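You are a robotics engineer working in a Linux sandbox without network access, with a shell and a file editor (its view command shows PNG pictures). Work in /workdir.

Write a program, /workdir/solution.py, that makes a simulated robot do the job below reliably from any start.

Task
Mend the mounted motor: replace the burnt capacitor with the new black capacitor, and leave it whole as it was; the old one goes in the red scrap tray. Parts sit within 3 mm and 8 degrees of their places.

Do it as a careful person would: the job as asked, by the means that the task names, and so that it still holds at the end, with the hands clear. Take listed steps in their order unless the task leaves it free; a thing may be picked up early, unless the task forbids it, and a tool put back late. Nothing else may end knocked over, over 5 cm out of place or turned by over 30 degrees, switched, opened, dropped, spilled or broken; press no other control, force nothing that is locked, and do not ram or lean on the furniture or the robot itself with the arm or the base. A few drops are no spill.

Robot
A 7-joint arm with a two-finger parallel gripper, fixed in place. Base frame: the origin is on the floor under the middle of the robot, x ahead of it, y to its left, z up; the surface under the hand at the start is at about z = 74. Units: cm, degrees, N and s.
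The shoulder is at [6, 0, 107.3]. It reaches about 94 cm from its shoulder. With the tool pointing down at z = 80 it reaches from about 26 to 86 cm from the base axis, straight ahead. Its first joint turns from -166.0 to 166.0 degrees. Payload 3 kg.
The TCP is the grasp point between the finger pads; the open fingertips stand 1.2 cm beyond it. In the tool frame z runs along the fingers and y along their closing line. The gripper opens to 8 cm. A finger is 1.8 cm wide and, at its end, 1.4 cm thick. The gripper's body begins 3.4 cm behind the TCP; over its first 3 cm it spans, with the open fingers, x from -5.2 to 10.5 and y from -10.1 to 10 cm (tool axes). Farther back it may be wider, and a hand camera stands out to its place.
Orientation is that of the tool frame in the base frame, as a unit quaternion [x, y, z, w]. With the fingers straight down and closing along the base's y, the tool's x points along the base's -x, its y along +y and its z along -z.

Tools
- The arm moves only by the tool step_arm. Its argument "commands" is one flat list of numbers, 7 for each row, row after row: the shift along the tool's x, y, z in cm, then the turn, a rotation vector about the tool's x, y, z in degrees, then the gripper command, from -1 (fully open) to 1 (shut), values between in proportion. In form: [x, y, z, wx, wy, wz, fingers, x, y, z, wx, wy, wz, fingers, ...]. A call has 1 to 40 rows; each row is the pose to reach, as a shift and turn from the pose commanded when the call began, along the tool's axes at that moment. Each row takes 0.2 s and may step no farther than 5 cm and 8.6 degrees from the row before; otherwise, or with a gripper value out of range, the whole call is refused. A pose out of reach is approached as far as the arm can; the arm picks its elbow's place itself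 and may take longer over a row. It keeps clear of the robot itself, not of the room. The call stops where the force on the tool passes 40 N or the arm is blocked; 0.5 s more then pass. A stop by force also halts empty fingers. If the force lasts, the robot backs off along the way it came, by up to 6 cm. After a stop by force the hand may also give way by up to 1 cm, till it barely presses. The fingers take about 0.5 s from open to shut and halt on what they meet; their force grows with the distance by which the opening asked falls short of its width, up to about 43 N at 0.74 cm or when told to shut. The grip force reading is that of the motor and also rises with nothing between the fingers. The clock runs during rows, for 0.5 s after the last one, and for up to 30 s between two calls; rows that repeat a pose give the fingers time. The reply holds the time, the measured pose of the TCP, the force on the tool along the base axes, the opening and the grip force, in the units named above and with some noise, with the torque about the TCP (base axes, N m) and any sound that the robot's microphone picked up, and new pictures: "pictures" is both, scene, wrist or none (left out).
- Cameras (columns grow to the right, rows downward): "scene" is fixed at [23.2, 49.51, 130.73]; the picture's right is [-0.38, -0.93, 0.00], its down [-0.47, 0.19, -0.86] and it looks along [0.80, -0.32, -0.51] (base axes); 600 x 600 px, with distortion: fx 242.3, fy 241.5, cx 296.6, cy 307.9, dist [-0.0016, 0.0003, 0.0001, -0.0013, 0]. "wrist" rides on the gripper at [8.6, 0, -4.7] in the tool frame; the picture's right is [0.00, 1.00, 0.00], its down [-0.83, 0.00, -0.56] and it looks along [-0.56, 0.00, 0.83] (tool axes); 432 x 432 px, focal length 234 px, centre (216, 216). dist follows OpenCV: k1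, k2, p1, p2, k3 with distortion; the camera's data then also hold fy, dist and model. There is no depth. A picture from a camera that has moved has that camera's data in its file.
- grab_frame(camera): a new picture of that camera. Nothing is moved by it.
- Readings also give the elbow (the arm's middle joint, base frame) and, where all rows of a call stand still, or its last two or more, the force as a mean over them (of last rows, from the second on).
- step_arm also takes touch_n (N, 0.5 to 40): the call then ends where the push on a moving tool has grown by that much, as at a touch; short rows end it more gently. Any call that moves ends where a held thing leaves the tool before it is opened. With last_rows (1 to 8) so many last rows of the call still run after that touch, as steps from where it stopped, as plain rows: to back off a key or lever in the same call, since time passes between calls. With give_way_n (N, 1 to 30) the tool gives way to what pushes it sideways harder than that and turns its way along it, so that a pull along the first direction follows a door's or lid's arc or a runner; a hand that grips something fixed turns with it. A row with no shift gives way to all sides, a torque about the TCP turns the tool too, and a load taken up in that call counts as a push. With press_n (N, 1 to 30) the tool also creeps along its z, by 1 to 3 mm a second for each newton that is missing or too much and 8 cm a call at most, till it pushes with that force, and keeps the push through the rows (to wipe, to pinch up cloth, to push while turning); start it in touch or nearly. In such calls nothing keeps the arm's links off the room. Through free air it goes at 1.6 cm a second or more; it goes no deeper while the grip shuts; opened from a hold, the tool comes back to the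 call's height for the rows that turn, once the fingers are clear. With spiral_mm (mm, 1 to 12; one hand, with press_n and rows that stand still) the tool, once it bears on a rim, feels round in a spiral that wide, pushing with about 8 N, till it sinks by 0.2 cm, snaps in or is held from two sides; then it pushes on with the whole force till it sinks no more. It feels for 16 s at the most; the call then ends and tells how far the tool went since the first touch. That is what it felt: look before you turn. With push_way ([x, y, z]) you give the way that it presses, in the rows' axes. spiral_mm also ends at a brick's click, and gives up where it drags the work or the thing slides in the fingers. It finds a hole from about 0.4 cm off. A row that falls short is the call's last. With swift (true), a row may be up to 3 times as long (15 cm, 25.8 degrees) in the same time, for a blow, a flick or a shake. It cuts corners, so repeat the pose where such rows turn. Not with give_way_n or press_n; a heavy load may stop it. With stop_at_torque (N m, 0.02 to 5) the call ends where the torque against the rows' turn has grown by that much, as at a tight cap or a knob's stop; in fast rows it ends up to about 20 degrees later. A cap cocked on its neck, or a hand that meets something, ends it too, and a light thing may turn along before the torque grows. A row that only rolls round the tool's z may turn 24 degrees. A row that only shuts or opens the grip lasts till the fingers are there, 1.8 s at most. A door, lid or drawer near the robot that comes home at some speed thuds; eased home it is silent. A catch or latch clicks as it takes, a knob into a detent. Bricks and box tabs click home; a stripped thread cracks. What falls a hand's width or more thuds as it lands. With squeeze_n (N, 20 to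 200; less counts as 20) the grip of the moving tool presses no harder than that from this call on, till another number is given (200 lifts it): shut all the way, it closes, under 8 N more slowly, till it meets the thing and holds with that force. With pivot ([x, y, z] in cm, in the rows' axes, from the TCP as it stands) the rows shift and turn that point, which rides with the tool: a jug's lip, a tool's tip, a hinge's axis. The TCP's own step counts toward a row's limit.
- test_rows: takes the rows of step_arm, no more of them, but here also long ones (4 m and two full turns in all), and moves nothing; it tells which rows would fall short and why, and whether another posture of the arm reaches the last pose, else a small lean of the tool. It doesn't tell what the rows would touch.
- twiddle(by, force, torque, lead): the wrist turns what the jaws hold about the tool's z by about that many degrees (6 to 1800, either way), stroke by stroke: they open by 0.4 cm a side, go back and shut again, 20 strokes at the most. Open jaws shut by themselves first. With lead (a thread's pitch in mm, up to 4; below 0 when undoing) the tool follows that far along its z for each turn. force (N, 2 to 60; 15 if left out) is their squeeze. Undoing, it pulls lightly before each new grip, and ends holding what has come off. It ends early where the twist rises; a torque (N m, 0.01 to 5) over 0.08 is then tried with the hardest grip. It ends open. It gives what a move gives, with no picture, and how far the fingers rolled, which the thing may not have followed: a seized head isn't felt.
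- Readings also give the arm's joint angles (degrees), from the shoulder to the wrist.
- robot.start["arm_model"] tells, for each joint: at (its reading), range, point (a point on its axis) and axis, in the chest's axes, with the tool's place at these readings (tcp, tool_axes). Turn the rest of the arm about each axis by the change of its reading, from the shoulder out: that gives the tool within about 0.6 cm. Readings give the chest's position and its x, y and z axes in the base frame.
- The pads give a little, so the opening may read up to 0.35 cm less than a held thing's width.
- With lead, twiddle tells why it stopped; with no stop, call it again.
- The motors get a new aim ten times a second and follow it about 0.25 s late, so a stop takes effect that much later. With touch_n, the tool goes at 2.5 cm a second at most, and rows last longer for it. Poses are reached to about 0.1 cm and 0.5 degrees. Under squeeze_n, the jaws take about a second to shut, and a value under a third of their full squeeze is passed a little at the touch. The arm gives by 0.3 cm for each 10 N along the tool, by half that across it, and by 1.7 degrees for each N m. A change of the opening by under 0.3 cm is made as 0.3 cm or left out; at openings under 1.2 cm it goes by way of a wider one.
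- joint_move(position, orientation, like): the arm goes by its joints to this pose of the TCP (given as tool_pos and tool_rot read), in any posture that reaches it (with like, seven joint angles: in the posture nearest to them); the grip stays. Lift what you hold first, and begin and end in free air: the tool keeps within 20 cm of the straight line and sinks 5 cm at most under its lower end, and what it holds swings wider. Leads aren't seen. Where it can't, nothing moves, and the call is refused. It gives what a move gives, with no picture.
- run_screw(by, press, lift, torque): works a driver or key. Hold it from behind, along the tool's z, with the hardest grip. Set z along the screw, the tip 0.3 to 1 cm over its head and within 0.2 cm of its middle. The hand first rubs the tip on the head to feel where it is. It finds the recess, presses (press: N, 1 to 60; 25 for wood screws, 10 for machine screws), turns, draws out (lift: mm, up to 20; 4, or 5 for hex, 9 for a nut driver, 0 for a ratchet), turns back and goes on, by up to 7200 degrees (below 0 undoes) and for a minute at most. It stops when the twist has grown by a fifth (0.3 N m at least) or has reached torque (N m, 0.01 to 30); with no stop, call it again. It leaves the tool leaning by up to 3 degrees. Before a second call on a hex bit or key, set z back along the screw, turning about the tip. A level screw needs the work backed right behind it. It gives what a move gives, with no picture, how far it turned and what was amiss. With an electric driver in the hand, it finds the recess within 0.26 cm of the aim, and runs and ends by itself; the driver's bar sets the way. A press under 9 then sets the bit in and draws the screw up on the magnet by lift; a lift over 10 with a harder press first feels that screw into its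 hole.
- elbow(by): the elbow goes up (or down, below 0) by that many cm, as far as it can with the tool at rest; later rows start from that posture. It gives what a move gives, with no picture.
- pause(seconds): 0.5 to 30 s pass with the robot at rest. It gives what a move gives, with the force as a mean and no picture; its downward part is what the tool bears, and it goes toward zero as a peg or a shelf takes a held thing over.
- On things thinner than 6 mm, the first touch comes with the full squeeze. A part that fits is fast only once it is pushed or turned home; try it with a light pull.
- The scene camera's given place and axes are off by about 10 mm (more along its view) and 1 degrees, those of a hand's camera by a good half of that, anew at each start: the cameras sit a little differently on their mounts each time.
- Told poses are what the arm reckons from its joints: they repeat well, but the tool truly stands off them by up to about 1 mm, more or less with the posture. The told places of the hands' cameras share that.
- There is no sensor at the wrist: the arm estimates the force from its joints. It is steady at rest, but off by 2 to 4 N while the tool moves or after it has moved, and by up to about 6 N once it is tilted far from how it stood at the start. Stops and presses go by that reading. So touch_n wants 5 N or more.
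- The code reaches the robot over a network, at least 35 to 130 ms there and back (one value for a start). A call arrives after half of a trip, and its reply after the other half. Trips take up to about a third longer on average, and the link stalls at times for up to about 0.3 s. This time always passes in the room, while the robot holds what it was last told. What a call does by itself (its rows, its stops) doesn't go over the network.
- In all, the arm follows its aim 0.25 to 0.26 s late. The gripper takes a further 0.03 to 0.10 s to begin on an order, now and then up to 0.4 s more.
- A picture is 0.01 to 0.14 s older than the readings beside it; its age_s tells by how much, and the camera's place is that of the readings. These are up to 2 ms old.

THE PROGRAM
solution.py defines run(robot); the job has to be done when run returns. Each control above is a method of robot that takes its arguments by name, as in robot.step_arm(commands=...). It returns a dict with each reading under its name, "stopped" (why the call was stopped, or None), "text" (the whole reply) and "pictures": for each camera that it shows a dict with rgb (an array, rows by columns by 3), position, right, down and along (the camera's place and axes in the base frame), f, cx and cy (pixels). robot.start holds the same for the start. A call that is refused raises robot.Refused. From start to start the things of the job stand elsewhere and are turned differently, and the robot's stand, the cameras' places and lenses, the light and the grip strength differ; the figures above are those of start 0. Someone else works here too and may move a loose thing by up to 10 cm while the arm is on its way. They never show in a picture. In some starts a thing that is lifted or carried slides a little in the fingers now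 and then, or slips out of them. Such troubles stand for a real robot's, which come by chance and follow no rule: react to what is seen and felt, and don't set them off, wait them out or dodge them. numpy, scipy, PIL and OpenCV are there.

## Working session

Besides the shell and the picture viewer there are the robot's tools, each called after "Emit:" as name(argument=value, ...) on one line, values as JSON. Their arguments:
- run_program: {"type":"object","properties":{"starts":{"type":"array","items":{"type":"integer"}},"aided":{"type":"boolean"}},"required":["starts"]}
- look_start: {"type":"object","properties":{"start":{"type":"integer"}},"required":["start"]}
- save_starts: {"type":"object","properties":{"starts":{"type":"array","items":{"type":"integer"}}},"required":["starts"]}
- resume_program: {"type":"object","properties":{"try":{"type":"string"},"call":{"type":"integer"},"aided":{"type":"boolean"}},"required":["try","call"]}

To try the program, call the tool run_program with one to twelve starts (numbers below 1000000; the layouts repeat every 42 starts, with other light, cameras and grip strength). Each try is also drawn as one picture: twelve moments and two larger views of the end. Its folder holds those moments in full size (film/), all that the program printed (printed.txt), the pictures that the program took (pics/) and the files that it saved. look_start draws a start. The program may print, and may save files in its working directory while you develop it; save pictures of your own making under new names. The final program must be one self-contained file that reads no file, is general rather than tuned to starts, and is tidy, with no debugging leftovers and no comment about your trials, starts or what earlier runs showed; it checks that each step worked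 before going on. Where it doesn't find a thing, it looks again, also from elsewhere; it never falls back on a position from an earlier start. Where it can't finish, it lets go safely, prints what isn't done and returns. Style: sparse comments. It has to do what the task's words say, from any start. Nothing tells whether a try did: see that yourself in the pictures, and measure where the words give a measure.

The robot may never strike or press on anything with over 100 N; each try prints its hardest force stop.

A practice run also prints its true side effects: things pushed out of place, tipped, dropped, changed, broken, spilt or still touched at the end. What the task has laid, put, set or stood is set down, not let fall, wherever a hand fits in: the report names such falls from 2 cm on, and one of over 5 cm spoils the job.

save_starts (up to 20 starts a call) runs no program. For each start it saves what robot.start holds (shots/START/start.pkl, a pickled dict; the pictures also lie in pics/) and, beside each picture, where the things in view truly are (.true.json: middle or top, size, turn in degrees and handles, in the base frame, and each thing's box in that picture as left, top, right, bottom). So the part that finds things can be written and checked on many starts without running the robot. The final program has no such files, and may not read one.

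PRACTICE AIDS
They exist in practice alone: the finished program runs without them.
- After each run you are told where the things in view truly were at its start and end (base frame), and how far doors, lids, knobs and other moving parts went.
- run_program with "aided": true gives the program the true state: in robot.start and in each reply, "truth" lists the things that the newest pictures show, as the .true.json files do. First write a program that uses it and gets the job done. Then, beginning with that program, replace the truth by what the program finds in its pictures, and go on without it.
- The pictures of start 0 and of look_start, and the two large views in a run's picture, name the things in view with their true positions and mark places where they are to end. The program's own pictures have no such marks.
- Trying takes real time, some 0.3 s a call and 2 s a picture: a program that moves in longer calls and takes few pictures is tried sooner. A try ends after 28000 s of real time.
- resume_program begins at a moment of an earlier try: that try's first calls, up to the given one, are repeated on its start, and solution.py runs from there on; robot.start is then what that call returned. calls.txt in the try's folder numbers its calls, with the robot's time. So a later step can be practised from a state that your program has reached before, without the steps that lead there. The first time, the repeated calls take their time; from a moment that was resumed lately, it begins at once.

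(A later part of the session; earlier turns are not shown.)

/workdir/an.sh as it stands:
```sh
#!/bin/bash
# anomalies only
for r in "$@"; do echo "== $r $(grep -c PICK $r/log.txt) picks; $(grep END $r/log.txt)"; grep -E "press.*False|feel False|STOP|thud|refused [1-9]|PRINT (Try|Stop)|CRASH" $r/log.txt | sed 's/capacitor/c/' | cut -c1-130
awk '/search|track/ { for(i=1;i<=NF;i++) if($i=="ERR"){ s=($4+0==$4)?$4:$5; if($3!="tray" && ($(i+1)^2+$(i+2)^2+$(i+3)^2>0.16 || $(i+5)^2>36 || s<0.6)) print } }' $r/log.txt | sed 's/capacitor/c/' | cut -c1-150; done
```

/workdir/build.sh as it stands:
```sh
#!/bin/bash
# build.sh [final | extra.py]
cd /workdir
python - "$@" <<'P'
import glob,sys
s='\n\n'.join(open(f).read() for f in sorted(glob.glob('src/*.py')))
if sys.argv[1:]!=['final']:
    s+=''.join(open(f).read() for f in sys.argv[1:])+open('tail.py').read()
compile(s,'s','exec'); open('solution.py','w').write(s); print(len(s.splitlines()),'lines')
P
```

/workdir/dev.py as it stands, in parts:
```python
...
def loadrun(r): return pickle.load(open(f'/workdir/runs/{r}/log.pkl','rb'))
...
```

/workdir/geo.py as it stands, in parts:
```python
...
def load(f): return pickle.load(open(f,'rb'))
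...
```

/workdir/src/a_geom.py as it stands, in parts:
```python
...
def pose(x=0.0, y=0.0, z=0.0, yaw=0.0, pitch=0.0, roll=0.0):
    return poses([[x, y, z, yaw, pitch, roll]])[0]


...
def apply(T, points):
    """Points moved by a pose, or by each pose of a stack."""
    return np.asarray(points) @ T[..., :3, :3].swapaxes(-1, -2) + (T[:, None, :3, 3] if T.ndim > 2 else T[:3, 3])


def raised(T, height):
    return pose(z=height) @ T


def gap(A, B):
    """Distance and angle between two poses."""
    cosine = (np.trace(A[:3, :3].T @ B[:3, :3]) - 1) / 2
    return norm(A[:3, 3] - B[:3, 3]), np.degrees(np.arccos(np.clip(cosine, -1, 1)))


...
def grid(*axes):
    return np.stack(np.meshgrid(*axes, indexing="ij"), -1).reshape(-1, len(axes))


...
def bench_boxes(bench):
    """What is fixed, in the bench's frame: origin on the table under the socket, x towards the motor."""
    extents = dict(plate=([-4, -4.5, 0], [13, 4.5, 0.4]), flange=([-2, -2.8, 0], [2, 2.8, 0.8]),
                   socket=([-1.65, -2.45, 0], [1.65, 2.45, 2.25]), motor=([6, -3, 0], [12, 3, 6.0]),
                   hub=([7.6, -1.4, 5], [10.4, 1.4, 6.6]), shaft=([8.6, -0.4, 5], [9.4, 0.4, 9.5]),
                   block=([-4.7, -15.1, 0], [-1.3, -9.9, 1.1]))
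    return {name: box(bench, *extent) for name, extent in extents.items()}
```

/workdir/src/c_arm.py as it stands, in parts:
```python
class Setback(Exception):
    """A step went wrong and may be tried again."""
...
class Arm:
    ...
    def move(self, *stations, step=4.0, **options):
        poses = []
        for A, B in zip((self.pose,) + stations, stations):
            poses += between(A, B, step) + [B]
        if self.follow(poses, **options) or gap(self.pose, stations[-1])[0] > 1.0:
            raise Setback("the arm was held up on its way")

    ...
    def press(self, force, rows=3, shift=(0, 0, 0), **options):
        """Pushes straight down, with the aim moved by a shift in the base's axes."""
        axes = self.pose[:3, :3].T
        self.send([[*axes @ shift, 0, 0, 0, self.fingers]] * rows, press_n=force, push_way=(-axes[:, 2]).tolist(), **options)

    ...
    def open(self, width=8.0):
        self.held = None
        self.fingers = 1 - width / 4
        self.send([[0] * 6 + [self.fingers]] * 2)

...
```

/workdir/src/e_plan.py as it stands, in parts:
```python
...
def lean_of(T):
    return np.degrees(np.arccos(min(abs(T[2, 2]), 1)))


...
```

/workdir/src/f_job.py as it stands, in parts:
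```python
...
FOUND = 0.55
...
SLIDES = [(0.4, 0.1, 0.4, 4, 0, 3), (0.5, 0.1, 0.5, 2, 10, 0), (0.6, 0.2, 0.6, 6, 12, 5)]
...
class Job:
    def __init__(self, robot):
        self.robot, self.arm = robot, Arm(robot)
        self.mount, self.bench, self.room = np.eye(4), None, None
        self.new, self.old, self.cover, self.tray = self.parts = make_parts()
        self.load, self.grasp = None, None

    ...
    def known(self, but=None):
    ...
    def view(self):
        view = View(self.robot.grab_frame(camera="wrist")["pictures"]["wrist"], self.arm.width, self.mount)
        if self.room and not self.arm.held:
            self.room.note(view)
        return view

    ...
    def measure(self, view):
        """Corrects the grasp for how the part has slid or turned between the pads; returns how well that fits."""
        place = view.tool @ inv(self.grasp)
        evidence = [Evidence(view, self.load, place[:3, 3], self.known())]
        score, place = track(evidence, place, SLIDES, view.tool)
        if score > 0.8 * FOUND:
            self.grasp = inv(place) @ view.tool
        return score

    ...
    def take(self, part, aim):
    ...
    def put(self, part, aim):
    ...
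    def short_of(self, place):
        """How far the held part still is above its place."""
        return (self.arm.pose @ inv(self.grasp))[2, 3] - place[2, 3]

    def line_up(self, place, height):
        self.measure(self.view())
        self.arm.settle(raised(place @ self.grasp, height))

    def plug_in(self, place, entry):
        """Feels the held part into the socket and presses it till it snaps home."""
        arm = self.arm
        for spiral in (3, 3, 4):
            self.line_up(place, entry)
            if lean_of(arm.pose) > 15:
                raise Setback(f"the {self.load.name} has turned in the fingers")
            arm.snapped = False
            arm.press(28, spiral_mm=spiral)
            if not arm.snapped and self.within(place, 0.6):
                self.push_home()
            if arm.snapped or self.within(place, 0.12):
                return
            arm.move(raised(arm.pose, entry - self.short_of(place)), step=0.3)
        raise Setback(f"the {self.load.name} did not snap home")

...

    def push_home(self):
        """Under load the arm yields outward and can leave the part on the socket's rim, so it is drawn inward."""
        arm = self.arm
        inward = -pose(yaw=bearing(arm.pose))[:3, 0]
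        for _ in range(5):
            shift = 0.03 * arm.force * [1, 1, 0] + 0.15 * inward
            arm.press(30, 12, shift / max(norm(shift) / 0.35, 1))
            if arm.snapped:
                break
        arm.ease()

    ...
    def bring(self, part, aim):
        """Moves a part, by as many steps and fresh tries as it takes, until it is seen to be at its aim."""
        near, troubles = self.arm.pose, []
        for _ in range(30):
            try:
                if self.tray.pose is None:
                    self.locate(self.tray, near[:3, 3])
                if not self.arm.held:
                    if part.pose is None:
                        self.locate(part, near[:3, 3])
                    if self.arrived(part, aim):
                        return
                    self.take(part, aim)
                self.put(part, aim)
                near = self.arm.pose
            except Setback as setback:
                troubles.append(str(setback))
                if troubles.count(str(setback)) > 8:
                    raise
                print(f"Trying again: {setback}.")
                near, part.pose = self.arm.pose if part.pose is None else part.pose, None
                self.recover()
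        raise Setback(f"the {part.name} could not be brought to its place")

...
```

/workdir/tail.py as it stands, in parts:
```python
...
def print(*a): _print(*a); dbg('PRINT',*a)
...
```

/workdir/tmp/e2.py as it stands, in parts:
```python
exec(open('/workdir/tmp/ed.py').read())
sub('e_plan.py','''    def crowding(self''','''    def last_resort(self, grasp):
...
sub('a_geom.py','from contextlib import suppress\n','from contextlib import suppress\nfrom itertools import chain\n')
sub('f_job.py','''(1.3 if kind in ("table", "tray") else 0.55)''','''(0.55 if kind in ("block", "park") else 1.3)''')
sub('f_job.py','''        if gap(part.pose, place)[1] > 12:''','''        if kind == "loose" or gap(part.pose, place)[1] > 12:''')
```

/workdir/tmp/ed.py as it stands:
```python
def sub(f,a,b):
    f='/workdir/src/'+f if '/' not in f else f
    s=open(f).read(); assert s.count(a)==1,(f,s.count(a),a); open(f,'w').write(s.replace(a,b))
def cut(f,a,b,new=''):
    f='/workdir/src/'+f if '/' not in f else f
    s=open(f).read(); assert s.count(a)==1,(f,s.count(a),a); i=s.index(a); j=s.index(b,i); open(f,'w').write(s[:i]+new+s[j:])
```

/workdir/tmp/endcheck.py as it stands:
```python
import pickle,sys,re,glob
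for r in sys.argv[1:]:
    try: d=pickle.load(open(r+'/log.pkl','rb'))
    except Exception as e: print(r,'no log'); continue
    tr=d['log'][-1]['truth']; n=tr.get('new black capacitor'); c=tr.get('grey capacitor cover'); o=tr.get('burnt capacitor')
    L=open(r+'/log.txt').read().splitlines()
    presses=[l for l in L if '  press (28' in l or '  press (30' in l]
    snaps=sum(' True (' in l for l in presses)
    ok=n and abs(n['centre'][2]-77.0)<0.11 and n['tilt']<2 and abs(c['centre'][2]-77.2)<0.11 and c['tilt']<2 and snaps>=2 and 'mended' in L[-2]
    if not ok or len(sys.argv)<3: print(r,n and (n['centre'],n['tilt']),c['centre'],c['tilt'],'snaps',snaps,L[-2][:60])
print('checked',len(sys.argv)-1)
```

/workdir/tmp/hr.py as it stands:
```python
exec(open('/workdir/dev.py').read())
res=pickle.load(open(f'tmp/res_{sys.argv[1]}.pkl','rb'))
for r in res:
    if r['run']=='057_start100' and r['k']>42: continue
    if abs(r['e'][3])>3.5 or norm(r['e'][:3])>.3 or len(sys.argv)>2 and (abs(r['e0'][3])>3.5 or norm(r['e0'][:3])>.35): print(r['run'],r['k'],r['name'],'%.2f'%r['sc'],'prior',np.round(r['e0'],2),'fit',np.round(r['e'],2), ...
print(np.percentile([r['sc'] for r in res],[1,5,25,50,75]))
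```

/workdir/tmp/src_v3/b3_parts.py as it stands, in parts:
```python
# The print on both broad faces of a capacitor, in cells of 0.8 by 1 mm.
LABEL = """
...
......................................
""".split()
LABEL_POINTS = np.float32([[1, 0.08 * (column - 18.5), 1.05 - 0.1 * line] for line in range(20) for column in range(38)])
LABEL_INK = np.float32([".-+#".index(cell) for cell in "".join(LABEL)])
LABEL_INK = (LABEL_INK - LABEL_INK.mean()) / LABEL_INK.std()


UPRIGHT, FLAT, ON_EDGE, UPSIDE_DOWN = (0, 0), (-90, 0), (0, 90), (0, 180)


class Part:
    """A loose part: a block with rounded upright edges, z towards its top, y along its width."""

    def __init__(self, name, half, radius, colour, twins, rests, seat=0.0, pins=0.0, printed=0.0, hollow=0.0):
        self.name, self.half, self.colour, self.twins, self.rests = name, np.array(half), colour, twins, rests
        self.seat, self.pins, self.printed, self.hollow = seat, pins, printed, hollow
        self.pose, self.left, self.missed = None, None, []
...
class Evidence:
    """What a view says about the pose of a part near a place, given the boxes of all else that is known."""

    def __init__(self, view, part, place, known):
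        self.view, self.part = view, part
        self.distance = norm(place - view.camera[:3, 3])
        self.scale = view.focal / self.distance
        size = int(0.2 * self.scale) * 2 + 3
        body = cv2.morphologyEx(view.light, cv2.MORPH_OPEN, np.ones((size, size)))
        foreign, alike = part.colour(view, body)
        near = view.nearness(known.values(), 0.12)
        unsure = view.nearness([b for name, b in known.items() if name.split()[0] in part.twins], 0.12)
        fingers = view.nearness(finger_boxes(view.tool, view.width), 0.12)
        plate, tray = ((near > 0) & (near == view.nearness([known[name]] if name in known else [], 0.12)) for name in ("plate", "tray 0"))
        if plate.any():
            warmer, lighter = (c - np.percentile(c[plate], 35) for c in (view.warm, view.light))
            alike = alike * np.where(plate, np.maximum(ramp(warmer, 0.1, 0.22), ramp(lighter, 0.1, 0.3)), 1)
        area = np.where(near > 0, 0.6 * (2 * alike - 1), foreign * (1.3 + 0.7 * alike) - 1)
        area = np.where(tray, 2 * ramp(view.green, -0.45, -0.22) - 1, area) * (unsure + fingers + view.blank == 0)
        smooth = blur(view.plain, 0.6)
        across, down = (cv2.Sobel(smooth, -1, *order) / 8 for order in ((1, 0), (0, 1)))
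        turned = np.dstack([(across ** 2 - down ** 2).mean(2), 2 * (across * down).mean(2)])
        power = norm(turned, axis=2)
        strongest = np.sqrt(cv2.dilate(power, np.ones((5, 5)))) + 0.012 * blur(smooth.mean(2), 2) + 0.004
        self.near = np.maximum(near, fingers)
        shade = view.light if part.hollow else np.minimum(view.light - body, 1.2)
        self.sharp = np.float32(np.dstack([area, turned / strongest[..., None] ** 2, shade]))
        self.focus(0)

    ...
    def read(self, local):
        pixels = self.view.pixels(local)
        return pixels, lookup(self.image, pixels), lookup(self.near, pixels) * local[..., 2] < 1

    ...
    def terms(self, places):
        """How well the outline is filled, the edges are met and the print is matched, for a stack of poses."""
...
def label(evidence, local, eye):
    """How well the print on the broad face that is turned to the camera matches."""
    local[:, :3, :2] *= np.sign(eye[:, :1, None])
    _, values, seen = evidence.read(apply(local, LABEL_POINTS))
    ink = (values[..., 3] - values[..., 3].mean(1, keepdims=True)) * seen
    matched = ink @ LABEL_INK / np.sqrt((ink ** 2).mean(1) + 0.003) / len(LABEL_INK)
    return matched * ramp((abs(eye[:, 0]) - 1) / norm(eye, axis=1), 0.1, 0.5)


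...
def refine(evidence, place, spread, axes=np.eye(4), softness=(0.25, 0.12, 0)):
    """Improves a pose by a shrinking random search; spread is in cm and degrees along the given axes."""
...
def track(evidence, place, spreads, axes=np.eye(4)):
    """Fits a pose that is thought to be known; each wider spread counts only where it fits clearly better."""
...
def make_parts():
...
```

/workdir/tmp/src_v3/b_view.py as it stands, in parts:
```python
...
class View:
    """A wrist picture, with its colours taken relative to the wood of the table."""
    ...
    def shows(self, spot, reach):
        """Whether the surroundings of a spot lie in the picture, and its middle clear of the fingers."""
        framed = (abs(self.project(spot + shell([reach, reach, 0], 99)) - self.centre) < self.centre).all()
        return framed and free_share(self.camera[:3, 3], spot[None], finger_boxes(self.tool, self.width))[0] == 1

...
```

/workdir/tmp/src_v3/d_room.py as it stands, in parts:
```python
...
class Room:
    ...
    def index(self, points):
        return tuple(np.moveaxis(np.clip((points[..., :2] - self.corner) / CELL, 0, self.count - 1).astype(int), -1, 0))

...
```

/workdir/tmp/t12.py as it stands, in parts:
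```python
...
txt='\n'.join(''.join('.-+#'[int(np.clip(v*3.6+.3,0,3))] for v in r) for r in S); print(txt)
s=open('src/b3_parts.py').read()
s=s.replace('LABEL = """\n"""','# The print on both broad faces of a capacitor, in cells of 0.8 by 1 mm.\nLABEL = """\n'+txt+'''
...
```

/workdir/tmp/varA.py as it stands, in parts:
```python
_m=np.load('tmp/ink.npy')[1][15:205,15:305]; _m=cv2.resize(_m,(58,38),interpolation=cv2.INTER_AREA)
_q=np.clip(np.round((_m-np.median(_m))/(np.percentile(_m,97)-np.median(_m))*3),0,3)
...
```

```bash
cd /workdir && cat > tmp/e3.py <<'E'
exec(open('/workdir/tmp/ed.py').read())
import numpy as np, cv2
m=np.load('tmp/ink.npy')[1][15:205,15:305]; m=cv2.resize(m,(58,38),interpolation=cv2.INTER_AREA)
q=np.clip(np.round((m-np.median(m))/(np.percentile(m,97)-np.median(m))*3),0,3).astype(int)
text='\n'.join(''.join('.-+#'[c] for c in l) for l in q); print(text)
cut('b3_parts.py','# The print on both','UPRIGHT, FLAT,','''# The print on both broad faces of a capacitor, in cells of half a millimetre.
LABEL = """
'''+text+'''
""".split()
UPRIGHT, FLAT, ON_EDGE, UPSIDE_DOWN = (0, 0), (-90, 0), (0, 90), (0, 180)


def sample_print(cells, weight):
    """Points on a broad face, so many cells apart, and their ink."""
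    ink = np.float32([[".-+#".index(cell) for cell in line] for line in LABEL])
    ink = cv2.resize(ink, None, fx=1 / cells, fy=1 / cells, interpolation=cv2.INTER_AREA)
    down, across = 0.05 * cells * (grid(*map(np.arange, ink.shape)).T + 0.5)
    return np.float32(np.c_[np.ones(ink.size), across - 1.45, 1.05 - down]), weight * (ink - ink.mean()).ravel() / ink.std()


ROUGH_PRINT, FINE_PRINT = sample_print(2, 1), sample_print(1, 3)
@@''')
sub('b3_parts.py','@@UPRIGHT, FLAT, ON_EDGE, UPSIDE_DOWN = (0, 0), (-90, 0), (0, 90), (0, 180)\n','')
sub('b3_parts.py','''    def __init__(self, view, part, place, known):
        self.view, self.part = view, part
''','''    def __init__(self, view, part, place, known, samples=ROUGH_PRINT):
        self.view, self.part, self.samples = view, part, samples
''')
sub('b3_parts.py','''    _, values, seen = evidence.read(apply(local, LABEL_POINTS))
''','''    points, pattern = evidence.samples
    _, values, seen = evidence.read(apply(local, points))
''')
sub('b3_parts.py','''ink @ LABEL_INK / np.sqrt((ink ** 2).mean(1) + 0.003) / len(LABEL_INK)''','''ink @ pattern / np.sqrt((ink ** 2).mean(1) + 0.003) / len(pattern)''')
sub('f_job.py','''        evidence = [Evidence(view, self.load, place[:3, 3], self.known())]
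        score, place = track''','''        evidence = [Evidence(view, self.load, place[:3, 3], self.known(), FINE_PRINT if self.load is self.new else ROUGH_PRINT)]
        score, place = track''')
cut('f_job.py','        for spiral in (3, 3, 4):','    def push_home','''        for spiral in (3, 4):
            self.line_up(place, entry)
            if lean_of(arm.pose) > 15:
                raise Setback(f"the {self.load.name} has turned in the fingers")
            arm.snapped = False
            arm.press(28, spiral_mm=spiral)
            if not arm.snapped and self.measure(self.view()) > FOUND and self.short_of(place) < 0.6:
                self.push_home()
            if arm.snapped:
                return
            arm.move(raised(arm.pose, entry - self.short_of(place)), step=0.3)
        raise Setback(f"the {self.load.name} did not snap home")

''')
sub('f_job.py','''        near, troubles = self.arm.pose, []
''','''        near, troubles, fumbles = self.arm.pose, [], 0
''')
sub('f_job.py','''                    self.take(part, aim)
                self.put(part, aim)
''','''                    fumbles = 0
                    self.take(part, aim)
                # What fails twice in one hold is set down, to be taken afresh.
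                self.put(part, aim if fumbles < 2 else "park" if fumbles == 2 and aim == "seat" else None)
''')
sub('f_job.py','''                print(f"Trying again: {setback}.")
''','''                print(f"Trying again: {setback}.")
                fumbles += 1
''')
E
python tmp/e3.py && sed -n 38,62p src/b3_parts.py && cat > tmp/h5.py <<'E'
exec(open('/workdir/dev.py').read())
old={}; exec(open('/workdir/tmp/src_v3/b3_parts.py').read().split('UPRIGHT, FLAT')[0],dict(np=np),old) if 0 else None
g=dict(np=np); exec(open('/workdir/tmp/src_v3/b3_parts.py').read().split('UPRIGHT, FLAT')[0],g); OLD=(g['LABEL_POINTS'],g['LABEL_INK'])
P={p.name:p for p in make_parts()}; out={}
for r in sorted(glob.glob('runs/057_*'))[:8]:
    d=loadrun(r[5:])
    for k,e in enumerate(d['log']):
        for n in ('new capacitor','burnt capacitor'):
            T=e['poses'][n]
            if T is None or e['name'] not in ('take','look_at','inspect') : continue
            v=View(e['pic'],e['w'],d['mount'])
            if not v.shows(T[:3,3],1) or n=='burnt capacitor' and abs(T[2,3]-77.4)<.1 and e['poses']['cover'] is not None and gap(e['poses']['cover'],T)[0]<2: continue
            row=[]
            for S in (OLD,ROUGH_PRINT):
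                ev=Evidence(v,P[n],T[:3,3],bench_boxes(d['B']),S); s,T1=refine([ev],T,[.1,.1,.05,1,0,0],softness=(0,)); row.append(ev.terms(T1[None])[2][0])
            if max(row)>0.15: out.setdefault((n,ev.distance>16),[]).append(row)
for k,v in out.items(): print(k,len(v),np.mean(v,0))
E
python tmp/h5.py
```

```text
..........................................................
....--+-..........-++++++++...................-----------.
...-+##+-........-+########-..................++#######++.
.-+#####-........-########+-..................+###++++++-.
.-######-........-###------.......---....---..+##+------..
.-++-###-........-###---.........-+#+-..-+++..+##-........
....-###-........-######++.......-+##-..-+#+..+##-........
....-###-........-########+......-+##-..-+#+..+##+------..
....-###-........-#########-.....-+##-..-+#+..+##+++++++-.
....-###-........-+++--+###+.....-+##-..-+#+..+########+-.
....-###-..............-###+.....-+##-..-+#+..+##++------.
....-###-........-++-..-###+.....-+##+..-+#+..+##-........
..---###--..-+++-+###+-+###+.....-+##+--+##+..+##-........
.-+#######+-+##+--########+-......+####++##+..+##-........
.+#########-+##+..+#######-.......-+####++#+..+##-........
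.-++++++++-.-++-...-++#++-.........-+++-.---..----........
..........................................................
..........................................................
..........................................................
..........................................................
..........................................................
..........................................................
..........................................................
..........................................................
..........................................................
..........................................................
.....-+-..-++++-.-+++-....-+-...-+-.....-+--....-++++-....
.....+#+--####+--+###+....+#+..-++-.....+##-...-+#####+...
....-##+--#++--.+#+-++-...-++-.-++-....-+##+...+#+--+#+-..
...-++#+--##++--+#-.+#-...-++-.+++.....-++++-.-##-...--...
..-+++++--####+++#-.+#+....-++-++-.....++++#+.-#+-........
..+#+++#-----+#++#-.+#+....-+++++-....-+#++#+--##-........
..+#####+--..+#++#+-+#-.....+++++.....+######--+#-..-++...
..-+++##++++++#++#++++-.....-+#+-....-+#+--+#+-+#++++#+-..
.....-++--+###+--+##++......-+++.....-++-..-++--+####+-...
......--..--+--..--+-........---......--....--...-++--....
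..........................................................
..........................................................
......--..--+--..--+-........---......--....--...-++--....
..........................................................
..........................................................
""".split()
UPRIGHT, FLAT, ON_EDGE, UPSIDE_DOWN = (0, 0), (-90, 0), (0, 90), (0, 180)


def sample_print(cells, weight):
    """Points on a broad face, so many cells apart, and their ink."""
    ink = np.float32([[".-+#".index(cell) for cell in line] for line in LABEL])
    ink = cv2.resize(ink, None, fx=1 / cells, fy=1 / cells, interpolation=cv2.INTER_AREA)
    down, across = 0.05 * cells * (grid(*map(np.arange, ink.shape)).T + 0.5)
    return np.float32(np.c_[np.ones(ink.size), across - 1.45, 1.05 - down]), weight * (ink - ink.mean()).ravel() / ink.std()


ROUGH_PRINT, FINE_PRINT = sample_print(2, 1), sample_print(1, 3)


class Part:
    """A loose part: a block with rounded upright edges, z towards its top, y along its width."""

    def __init__(self, name, half, radius, colour, twins, rests, seat=0.0, pins=0.0, printed=0.0, hollow=0.0):
        self.name, self.half, self.colour, self.twins, self.rests = name, np.array(half), colour, twins, rests
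        self.seat, self.pins, self.printed, self.hollow = seat, pins, printed, hollow
        self.pose, self.left, self.missed = None, None, []
('new capacitor', np.False_) 55 [0.797 0.829]
('burnt capacitor', np.False_) 18 [0.266 0.278]
('new capacitor', np.True_) 32 [0.669 0.697]
('burnt capacitor', np.True_) 26 [0.245 0.258]
```

```bash
cd /workdir && cat > tmp/varC.py <<'E'
def fit(ev,T0,v):
    ev.samples=FINE_PRINT
    return track([ev],T0,SLIDES,v.tool)
E
cat > tmp/x_tilt.py <<'E'


_me=Job.measure; _tk=Job.take; _X=dict(bad=None,done=set())
def _take(self,part,aim):
    _X['bad']=None
    _tk(self,part,aim)
    if aim=='seat' and part.name not in _X['done']:
        _X['done'].add(part.name); k=int(round(self.robot.start['tool_pos'][0]*100))%2
        self.grasp=pose(pitch=(12,-9)[k])@self.grasp; _X['bad']=True
Job.take=_take
Job.measure=lambda self,view: 1.3 if _X['bad'] else _me(self,view)
E
./build.sh tmp/x_tilt.py
(OMP_NUM_THREADS=1 OPENBLAS_NUM_THREADS=1 nohup python tmp/hb.py "new capacitor" tmp/varC.py C > tmp/C.txt 2>&1 &)
```

```text
1481 lines
```

Emit:
run_program(starts=[100,114,115], aided=true)

```text
start 100: the program ran to its end; ended at 521 s after 330 calls; force stops 0; side effects: none; picture: runs/058_start100/film.png
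truly, at the start (base frame, cm): new black capacitor middle [52.8, 20.0, 75.0], turned -133.0 degrees; grey capacitor cover middle [65.7, 29.0, 77.2], turned -90.0 degrees; scrap tray top [68.6, 42.2, 74.4], turned -121.0 degrees; green plug middle [59.3, 5.1, 74.6], turned 90.0 degrees; brown plug middle [59.3, 0.9, 74.6], turned 90.0 degrees
truly, at the end (base frame, cm): grey capacitor cover middle [65.7, 29.0, 77.2], turned -90.0 degrees; burnt capacitor middle [67.4, 42.3, 75.4], turned -92.0 degrees; scrap tray top [68.6, 42.2, 74.4], turned -121.0 degrees; red scrap tray middle [68.6, 42.2, 75.5], turned -121.0 degrees; green plug middle [59.3, 5.1, 74.6], turned 90.0 degrees; green lead middle [71.2, 5.1, 74.3]; leaflet middle [94.7, 44.4, 87.3], turned -96.0 degrees; brown plug middle [59.3, 0.9, 74.6], turned 90.0 degrees; brown lead middle [71.2, 0.9, 74.3]; green plug middle [83.1, 5.1, 74.6], turned 90.0 degrees; yellow plug middle [59.3, -3.3, 74.6], turned 90.0 degrees; brown plug middle [83.1, 0.9, 74.6], turned 90.0 degrees; yellow lead middle [71.2, -3.4, 74.3]; blue plug middle [59.3, -7.5, 74.6], turned 90.0 degrees; blue lead middle [71.2, -7.5, 74.3]
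Trying again: the new capacitor did not snap home.
Trying again: the new capacitor did not snap home.
Trying again: the cover did not snap home.
The motor is mended and the burnt capacitor is in the tray.

start 114: the program ran to its end; ended at 541 s after 362 calls; force stops 0; side effects: none; picture: runs/058_start114/film.png
truly, at the start (base frame, cm): new black capacitor middle [53.6, 38.2, 75.0], turned -72.0 degrees; grey capacitor cover middle [65.7, 29.0, 77.2], turned -90.0 degrees; scrap tray top [69.8, 40.5, 74.4], turned -83.0 degrees; blue plug middle [59.3, -7.5, 74.6], turned 90.0 degrees; yellow plug middle [59.3, -3.3, 74.6], turned 90.0 degrees; brown plug middle [59.3, 0.9, 74.6], turned 90.0 degrees; green plug middle [59.3, 5.1, 74.6], turned 90.0 degrees
truly, at the end (base frame, cm): grey capacitor cover middle [65.7, 29.0, 77.2], turned -90.0 degrees; burnt capacitor middle [68.8, 40.1, 75.4], turned -83.0 degrees; scrap tray top [69.9, 40.5, 74.4], turned -83.0 degrees; red scrap tray middle [69.9, 40.5, 75.5], turned -83.0 degrees; leaflet middle [92.4, 42.5, 87.3], turned -79.0 degrees; green lead middle [71.2, 5.1, 74.3]; brown lead middle [71.2, 0.9, 74.3]; green plug middle [83.1, 5.1, 74.6], turned 90.0 degrees; brown plug middle [83.1, 0.9, 74.6], turned 90.0 degrees; yellow plug middle [83.1, -3.3, 74.6], turned 90.0 degrees
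Trying again: the part slipped out of the fingers.
Trying again: the new capacitor did not snap home.
Trying again: the new capacitor did not snap home.
The motor is mended and the burnt capacitor is in the tray.

start 115: the program ran to its end; ended at 367 s after 245 calls; force stops 0; side effects: none; picture: runs/058_start115/film.png
truly, at the start (base frame, cm): new black capacitor middle [56.0, 35.8, 75.0], turned -7.0 degrees; grey capacitor cover middle [65.7, 34.0, 77.2], turned -90.0 degrees; scrap tray top [67.5, 44.8, 74.4], turned -86.0 degrees; green plug middle [59.3, 10.1, 74.6], turned 90.0 degrees
truly, at the end (base frame, cm): grey capacitor cover middle [65.7, 34.0, 77.2], turned -90.0 degrees; burnt capacitor middle [66.5, 44.6, 75.4], turned -85.0 degrees; scrap tray top [67.5, 44.8, 74.4], turned -86.0 degrees; red scrap tray middle [67.5, 44.8, 75.5], turned -86.0 degrees; green plug middle [59.3, 10.1, 74.6], turned 90.0 degrees; green lead middle [71.2, 10.1, 74.3]; leaflet middle [97.4, 40.0, 87.3], turned -87.0 degrees; brown plug middle [59.3, 5.9, 74.6], turned 90.0 degrees; brown lead middle [71.2, 5.9, 74.3]; green plug middle [83.1, 10.1, 74.6], turned 90.0 degrees; yellow plug middle [59.3, 1.7, 74.6], turned 90.0 degrees; yellow lead middle [71.2, 1.6, 74.3]; brown plug middle [83.1, 5.9, 74.6], turned 90.0 degrees; yellow plug middle [83.1, 1.7, 74.6], turned 90.0 degrees; blue plug middle [59.3, -2.5, 74.6], turned 90.0 degrees; blue lead middle [71.2, -2.5, 74.3]
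Trying again: the part slipped out of the fingers.
Trying again: the new capacitor did not snap home.
The motor is mended and the burnt capacitor is in the tray.
```

```bash
cd /workdir && python tmp/endcheck.py runs/058_*; for s in 100 114; do awk '$1>190' runs/058_start$s/log.txt | grep -E "PICK|PLACE|PRINT|press \((28|10)|True \(.*snap|feel False" | sed 's/capacitor/c/; s/: it sank.*the c//' | cut -c1-120; echo; done; cat tmp/C.txt; python tmp/hr.py C
```

```text
runs/058_start115 ([65.7, 34.0, 77.0], 2) [65.7, 34.0, 77.2] 0 snaps 2  367.4 PRINT The motor is mended and the burnt capacitor is 
checked 3
 213.2 PICK new c seat hand (-2.92 -12.45 3.53|-0.3 0.0 0.0) off [0.   0.   0.93] w 3.8 5.6 refused 0 cpu 0.1
 238.2 PLACE new c seat (0.00 -0.00 3.40|yaw 180.0 tilt 0.0 roll 0.0) hand (0.15 -0.02 4.32|-0.0 9.0 -0.0) cpu 0.0
 258.2   press (28,) {'spiral_mm': 3} False (0.50 0.02 4.91|-0.1 10.1 -0.8) [1.4, 0.5, 0.2] 3 
 288.7   press (28,) {'spiral_mm': 4} False (0.51 -0.02 4.87|-0.1 9.8 -0.3) [1.0, 1.4, 0.2] 3 
 308.1 PRINT Trying again: the new c did not snap home.
 309.4 PLACE new c seat (0.00 -0.00 3.40|yaw 180.0 tilt 0.0 roll 0.0) hand (0.15 -0.02 4.32|-0.0 9.0 -0.0) cpu 0.0
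 326.2   press (28,) {'spiral_mm': 3} False (0.58 0.03 4.85|-0.3 10.1 -0.8) [0.5, 1.7, 2.0] 3 
 359.2   press (28,) {'spiral_mm': 4} False (0.67 0.01 4.75|-0.5 10.3 -1.0) [2.1, 1.7, 1.7] 3 
 378.7 PRINT Trying again: the new c did not snap home.
 380.1 PLACE new c block (-3.00 -12.50 2.60|yaw 180.0 tilt 0.0 roll 0.0) hand (-2.85 -12.52 3.52|-0.0 9.0 -0.0) cpu 0.0
 391.5   feel False left 1.47 (-2.79 -12.55 4.29|-0.0 8.8 -0.1) [0.2, 1.2, 2.1] 4: the force on the tool changed by as m
 396.8   press (10,) {'spiral_mm': 4} False (-2.47 -12.49 3.49|0.1 8.4 0.0) [0.4, 1.4, -0.3] 3 
 403.9 PICK new c seat hand (-2.97 -12.47 3.53|0.6 0.0 0.0) off [0.   0.   0.93] w 3.8 5.6 refused 0 cpu 0.1
 418.7 PLACE new c seat (0.00 -0.00 3.40|yaw 180.0 tilt 0.0 roll 0.0) hand (0.03 0.01 4.32|-0.0 0.0 0.0) cpu 0.0
 438.9   press (28,) {'spiral_mm': 3} True (0.00 0.02 4.28|0.2 -0.3 -0.5) [2.1, 2.2, 0.6] 3 snap
 445.7 PICK cover seat hand (-9.40 3.03 3.29|0.2 0.0 0.0) off [0.   0.   0.94] w 5.6 7.3999999999999995 refused 0 cpu 0.
 459.2 PLACE cover seat (0.00 -0.00 3.15|yaw 0.0 tilt 0.0 roll 0.0) hand (-0.20 0.02 4.07|0.0 -9.0 0.0) cpu 0.0
 479.8   press (28,) {'spiral_mm': 3} False (-0.53 0.05 4.99|-0.3 -10.9 0.0) [0.1, -0.7, -0.1] 3 
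 489.5   press (28,) {'spiral_mm': 4} False (-0.57 -0.01 4.99|-0.4 -10.7 -0.1) [0.1, 0.3, 0.9] 3 
 491.2 PRINT Trying again: the cover did not snap home.
 492.5 PLACE cover seat (0.00 -0.00 3.15|yaw 0.0 tilt 0.0 roll 0.0) hand (-0.20 0.02 4.07|0.0 -9.0 0.0) cpu 0.0
 506.2   press (28,) {'spiral_mm': 3} True (-0.06 0.00 3.84|-0.0 -7.2 0.0) [0.4, 1.1, 1.2] 3 snap
 520.9 PRINT The motor is mended and the burnt c is in the tray.

 191.0 PLACE cover park (-9.50 3.00 2.38|yaw 0.0 tilt 0.0 roll 0.0) hand (-9.50 3.01 3.85|-0.0 0.0 0.0) cpu 0.2
 214.2 PICK burnt c tray hand (0.00 0.00 4.33|-0.0 0.0 0.0) off [0.   0.   0.93] w 3.8 5.6 refused 0 cpu 0.2
 227.2 PLACE burnt c tray (3.94 11.37 2.60|yaw 7.3 tilt 28.0 roll 0.0) hand (3.53 11.34 3.48|7.3 -28.0 0.0) cpu 0.0
 253.3 PICK new c seat hand (-3.07 -12.56 3.53|-0.1 0.0 0.0) off [0.   0.   0.93] w 3.8 5.6 refused 0 cpu 0.1
 279.8 PLACE new c seat (0.00 0.00 3.40|yaw 180.0 tilt 0.0 roll 0.0) hand (0.15 0.08 4.35|-0.0 9.0 -0.0) cpu 0.0
 303.5   press (28,) {'spiral_mm': 3} False (0.67 -0.04 4.93|-0.2 10.4 0.9) [-1.8, -2.1, 1.7] 3 
 337.8   press (28,) {'spiral_mm': 4} False (0.56 -0.01 4.77|-0.2 9.4 -0.1) [-1.9, 0.3, 1.3] 3 
 357.5 PRINT Trying again: the new c did not snap home.
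 358.8 PLACE new c seat (0.00 0.00 3.40|yaw 180.0 tilt 0.0 roll 0.0) hand (0.15 0.08 4.35|-0.0 9.0 -0.0) cpu 0.0
 375.1   press (28,) {'spiral_mm': 3} False (0.58 0.05 4.77|-0.1 10.6 -0.1) [0.7, 1.4, 0.6] 3 
 407.0   press (28,) {'spiral_mm': 4} False (0.60 0.02 4.80|-0.2 9.8 -0.1) [-0.2, 0.8, 2.4] 3 
 426.4 PRINT Trying again: the new c did not snap home.
 427.8 PLACE new c block (-3.00 -12.50 2.60|yaw 180.0 tilt 0.0 roll 0.0) hand (-2.85 -12.42 3.55|-0.0 9.0 -0.0) cpu 0.0
 446.9 PICK new c seat hand (-3.06 -12.44 3.53|-0.2 0.0 0.0) off [0.   0.   0.93] w 3.8 5.6 refused 0 cpu 0.1
 461.7 PLACE new c seat (0.00 0.00 3.40|yaw 180.0 tilt 0.0 roll 0.0) hand (0.06 0.00 4.27|-0.0 0.0 0.0) cpu 0.0
 477.0   press (28,) {'spiral_mm': 3} True (0.18 0.06 4.28|-1.0 1.4 0.3) [-1.2, -0.2, -0.2] 3 snap
 483.9 PICK cover seat hand (-9.52 2.99 3.32|-0.5 0.0 0.0) off [0.   0.   0.94] w 5.6 7.3999999999999995 refused 0 cpu 0
 499.4 PLACE cover seat (0.00 0.00 3.15|yaw 0.0 tilt 0.0 roll 0.0) hand (-0.24 0.02 4.10|-0.0 -9.0 0.0) cpu 0.0
 520.3   press (28,) {'spiral_mm': 3} False (-0.31 0.07 4.60|-0.2 -8.4 -0.1) [2.4, 1.4, 1.7] 3 
 523.4   press (30, 12) {} True (-0.06 0.01 3.88|-0.2 -8.8 0.1) [-7.8, -5.3, 31.0]  snap
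 540.8 PRINT The motor is mended and the burnt c is in the tray.

C 400 mean [-0.004  0.013  0.038 -0.543] sd [0.109 0.088 0.089 2.129] tilt>4: 13 >7: 12 pos>.3: 14 | prior tilt>4 15 pos>.3 31
044_start59 10 put 1.94 prior [-0.2  -0.24  0.13  0.7 ] fit [-0.34 -0.22  0.2  -1.23] tilt 89
049_start59 10 put 1.59 prior [-0.17 -0.17  0.09 -0.11] fit [-0.34 -0.2   0.16 -1.84] tilt 90
049_start65 52 put 4.05 prior [ 0.13 -0.15  0.25  5.98] fit [ 0.11  0.03  0.07 -3.52] tilt 84
049_start65 53 put 3.98 prior [ 0.09  0.11  0.11 -2.61] fit [ 0.02  0.12  0.17 -4.06] tilt 83
049_start65 64 put 3.31 prior [0.2  0.22 0.05 0.  ] fit [0.19 0.26 0.03 0.  ] tilt 0
049_start67 10 put 1.36 prior [ 0.02 -0.15  0.09 -1.19] fit [-0.08 -0.1   0.19  3.89] tilt 91
049_start67 11 put 0.98 prior [-0.11 -0.08  0.2   3.75] fit [-0.07 -0.07  0.17  3.74] tilt 96
050_start70 16 line_up 3.61 prior [-0.09  0.06 -0.17 -4.  ] fit [-0.1   0.06 -0.16 -4.  ] tilt 4
055_start85 17 line_up 3.72 prior [ 0.3   0.18 -0.04 -3.07] fit [ 0.28  0.18 -0.02 -3.06] tilt 5
056_start90 10 put 1.25 prior [ 0.2  -0.09 -0.05  0.83] fit [ 0.16 -0.05  0.26  0.74] tilt 89
056_start90 11 put 1.17 prior [ 0.18 -0.05  0.3   0.74] fit [ 0.16 -0.07  0.31  0.53] tilt 89
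057_start100 42 put 2.94 prior [ -0.04   0.06   0.28 -13.  ] fit [ -0.01   0.05   0.27 -13.  ] tilt 13
057_start109 10 put 1.10 prior [ 0.14  0.1  -0.03 -0.07] fit [0.09 0.12 0.1  7.4 ] tilt 90
057_start109 11 put 0.78 prior [0.03 0.15 0.11 7.17] fit [-0.    0.15  0.15  7.17] tilt 83
057_start99 10 put 2.73 prior [-0.22 -0.13  0.13  1.05] fit [-0.3  -0.12  0.18  1.05] tilt 89
[1.106 2.205 3.341 3.555 3.743]
```

```bash
cd /workdir && sed -i "s/n\['tilt'\]<2/n['tilt']<4/" tmp/endcheck.py && echo 'python tmp/endcheck.py "$@"' >> an.sh && sed -i 's/|refused \[1-9\]//; s/press.\*False|/press \\(28.*False|/' an.sh && ./build.sh
```

```text
1470 lines
```

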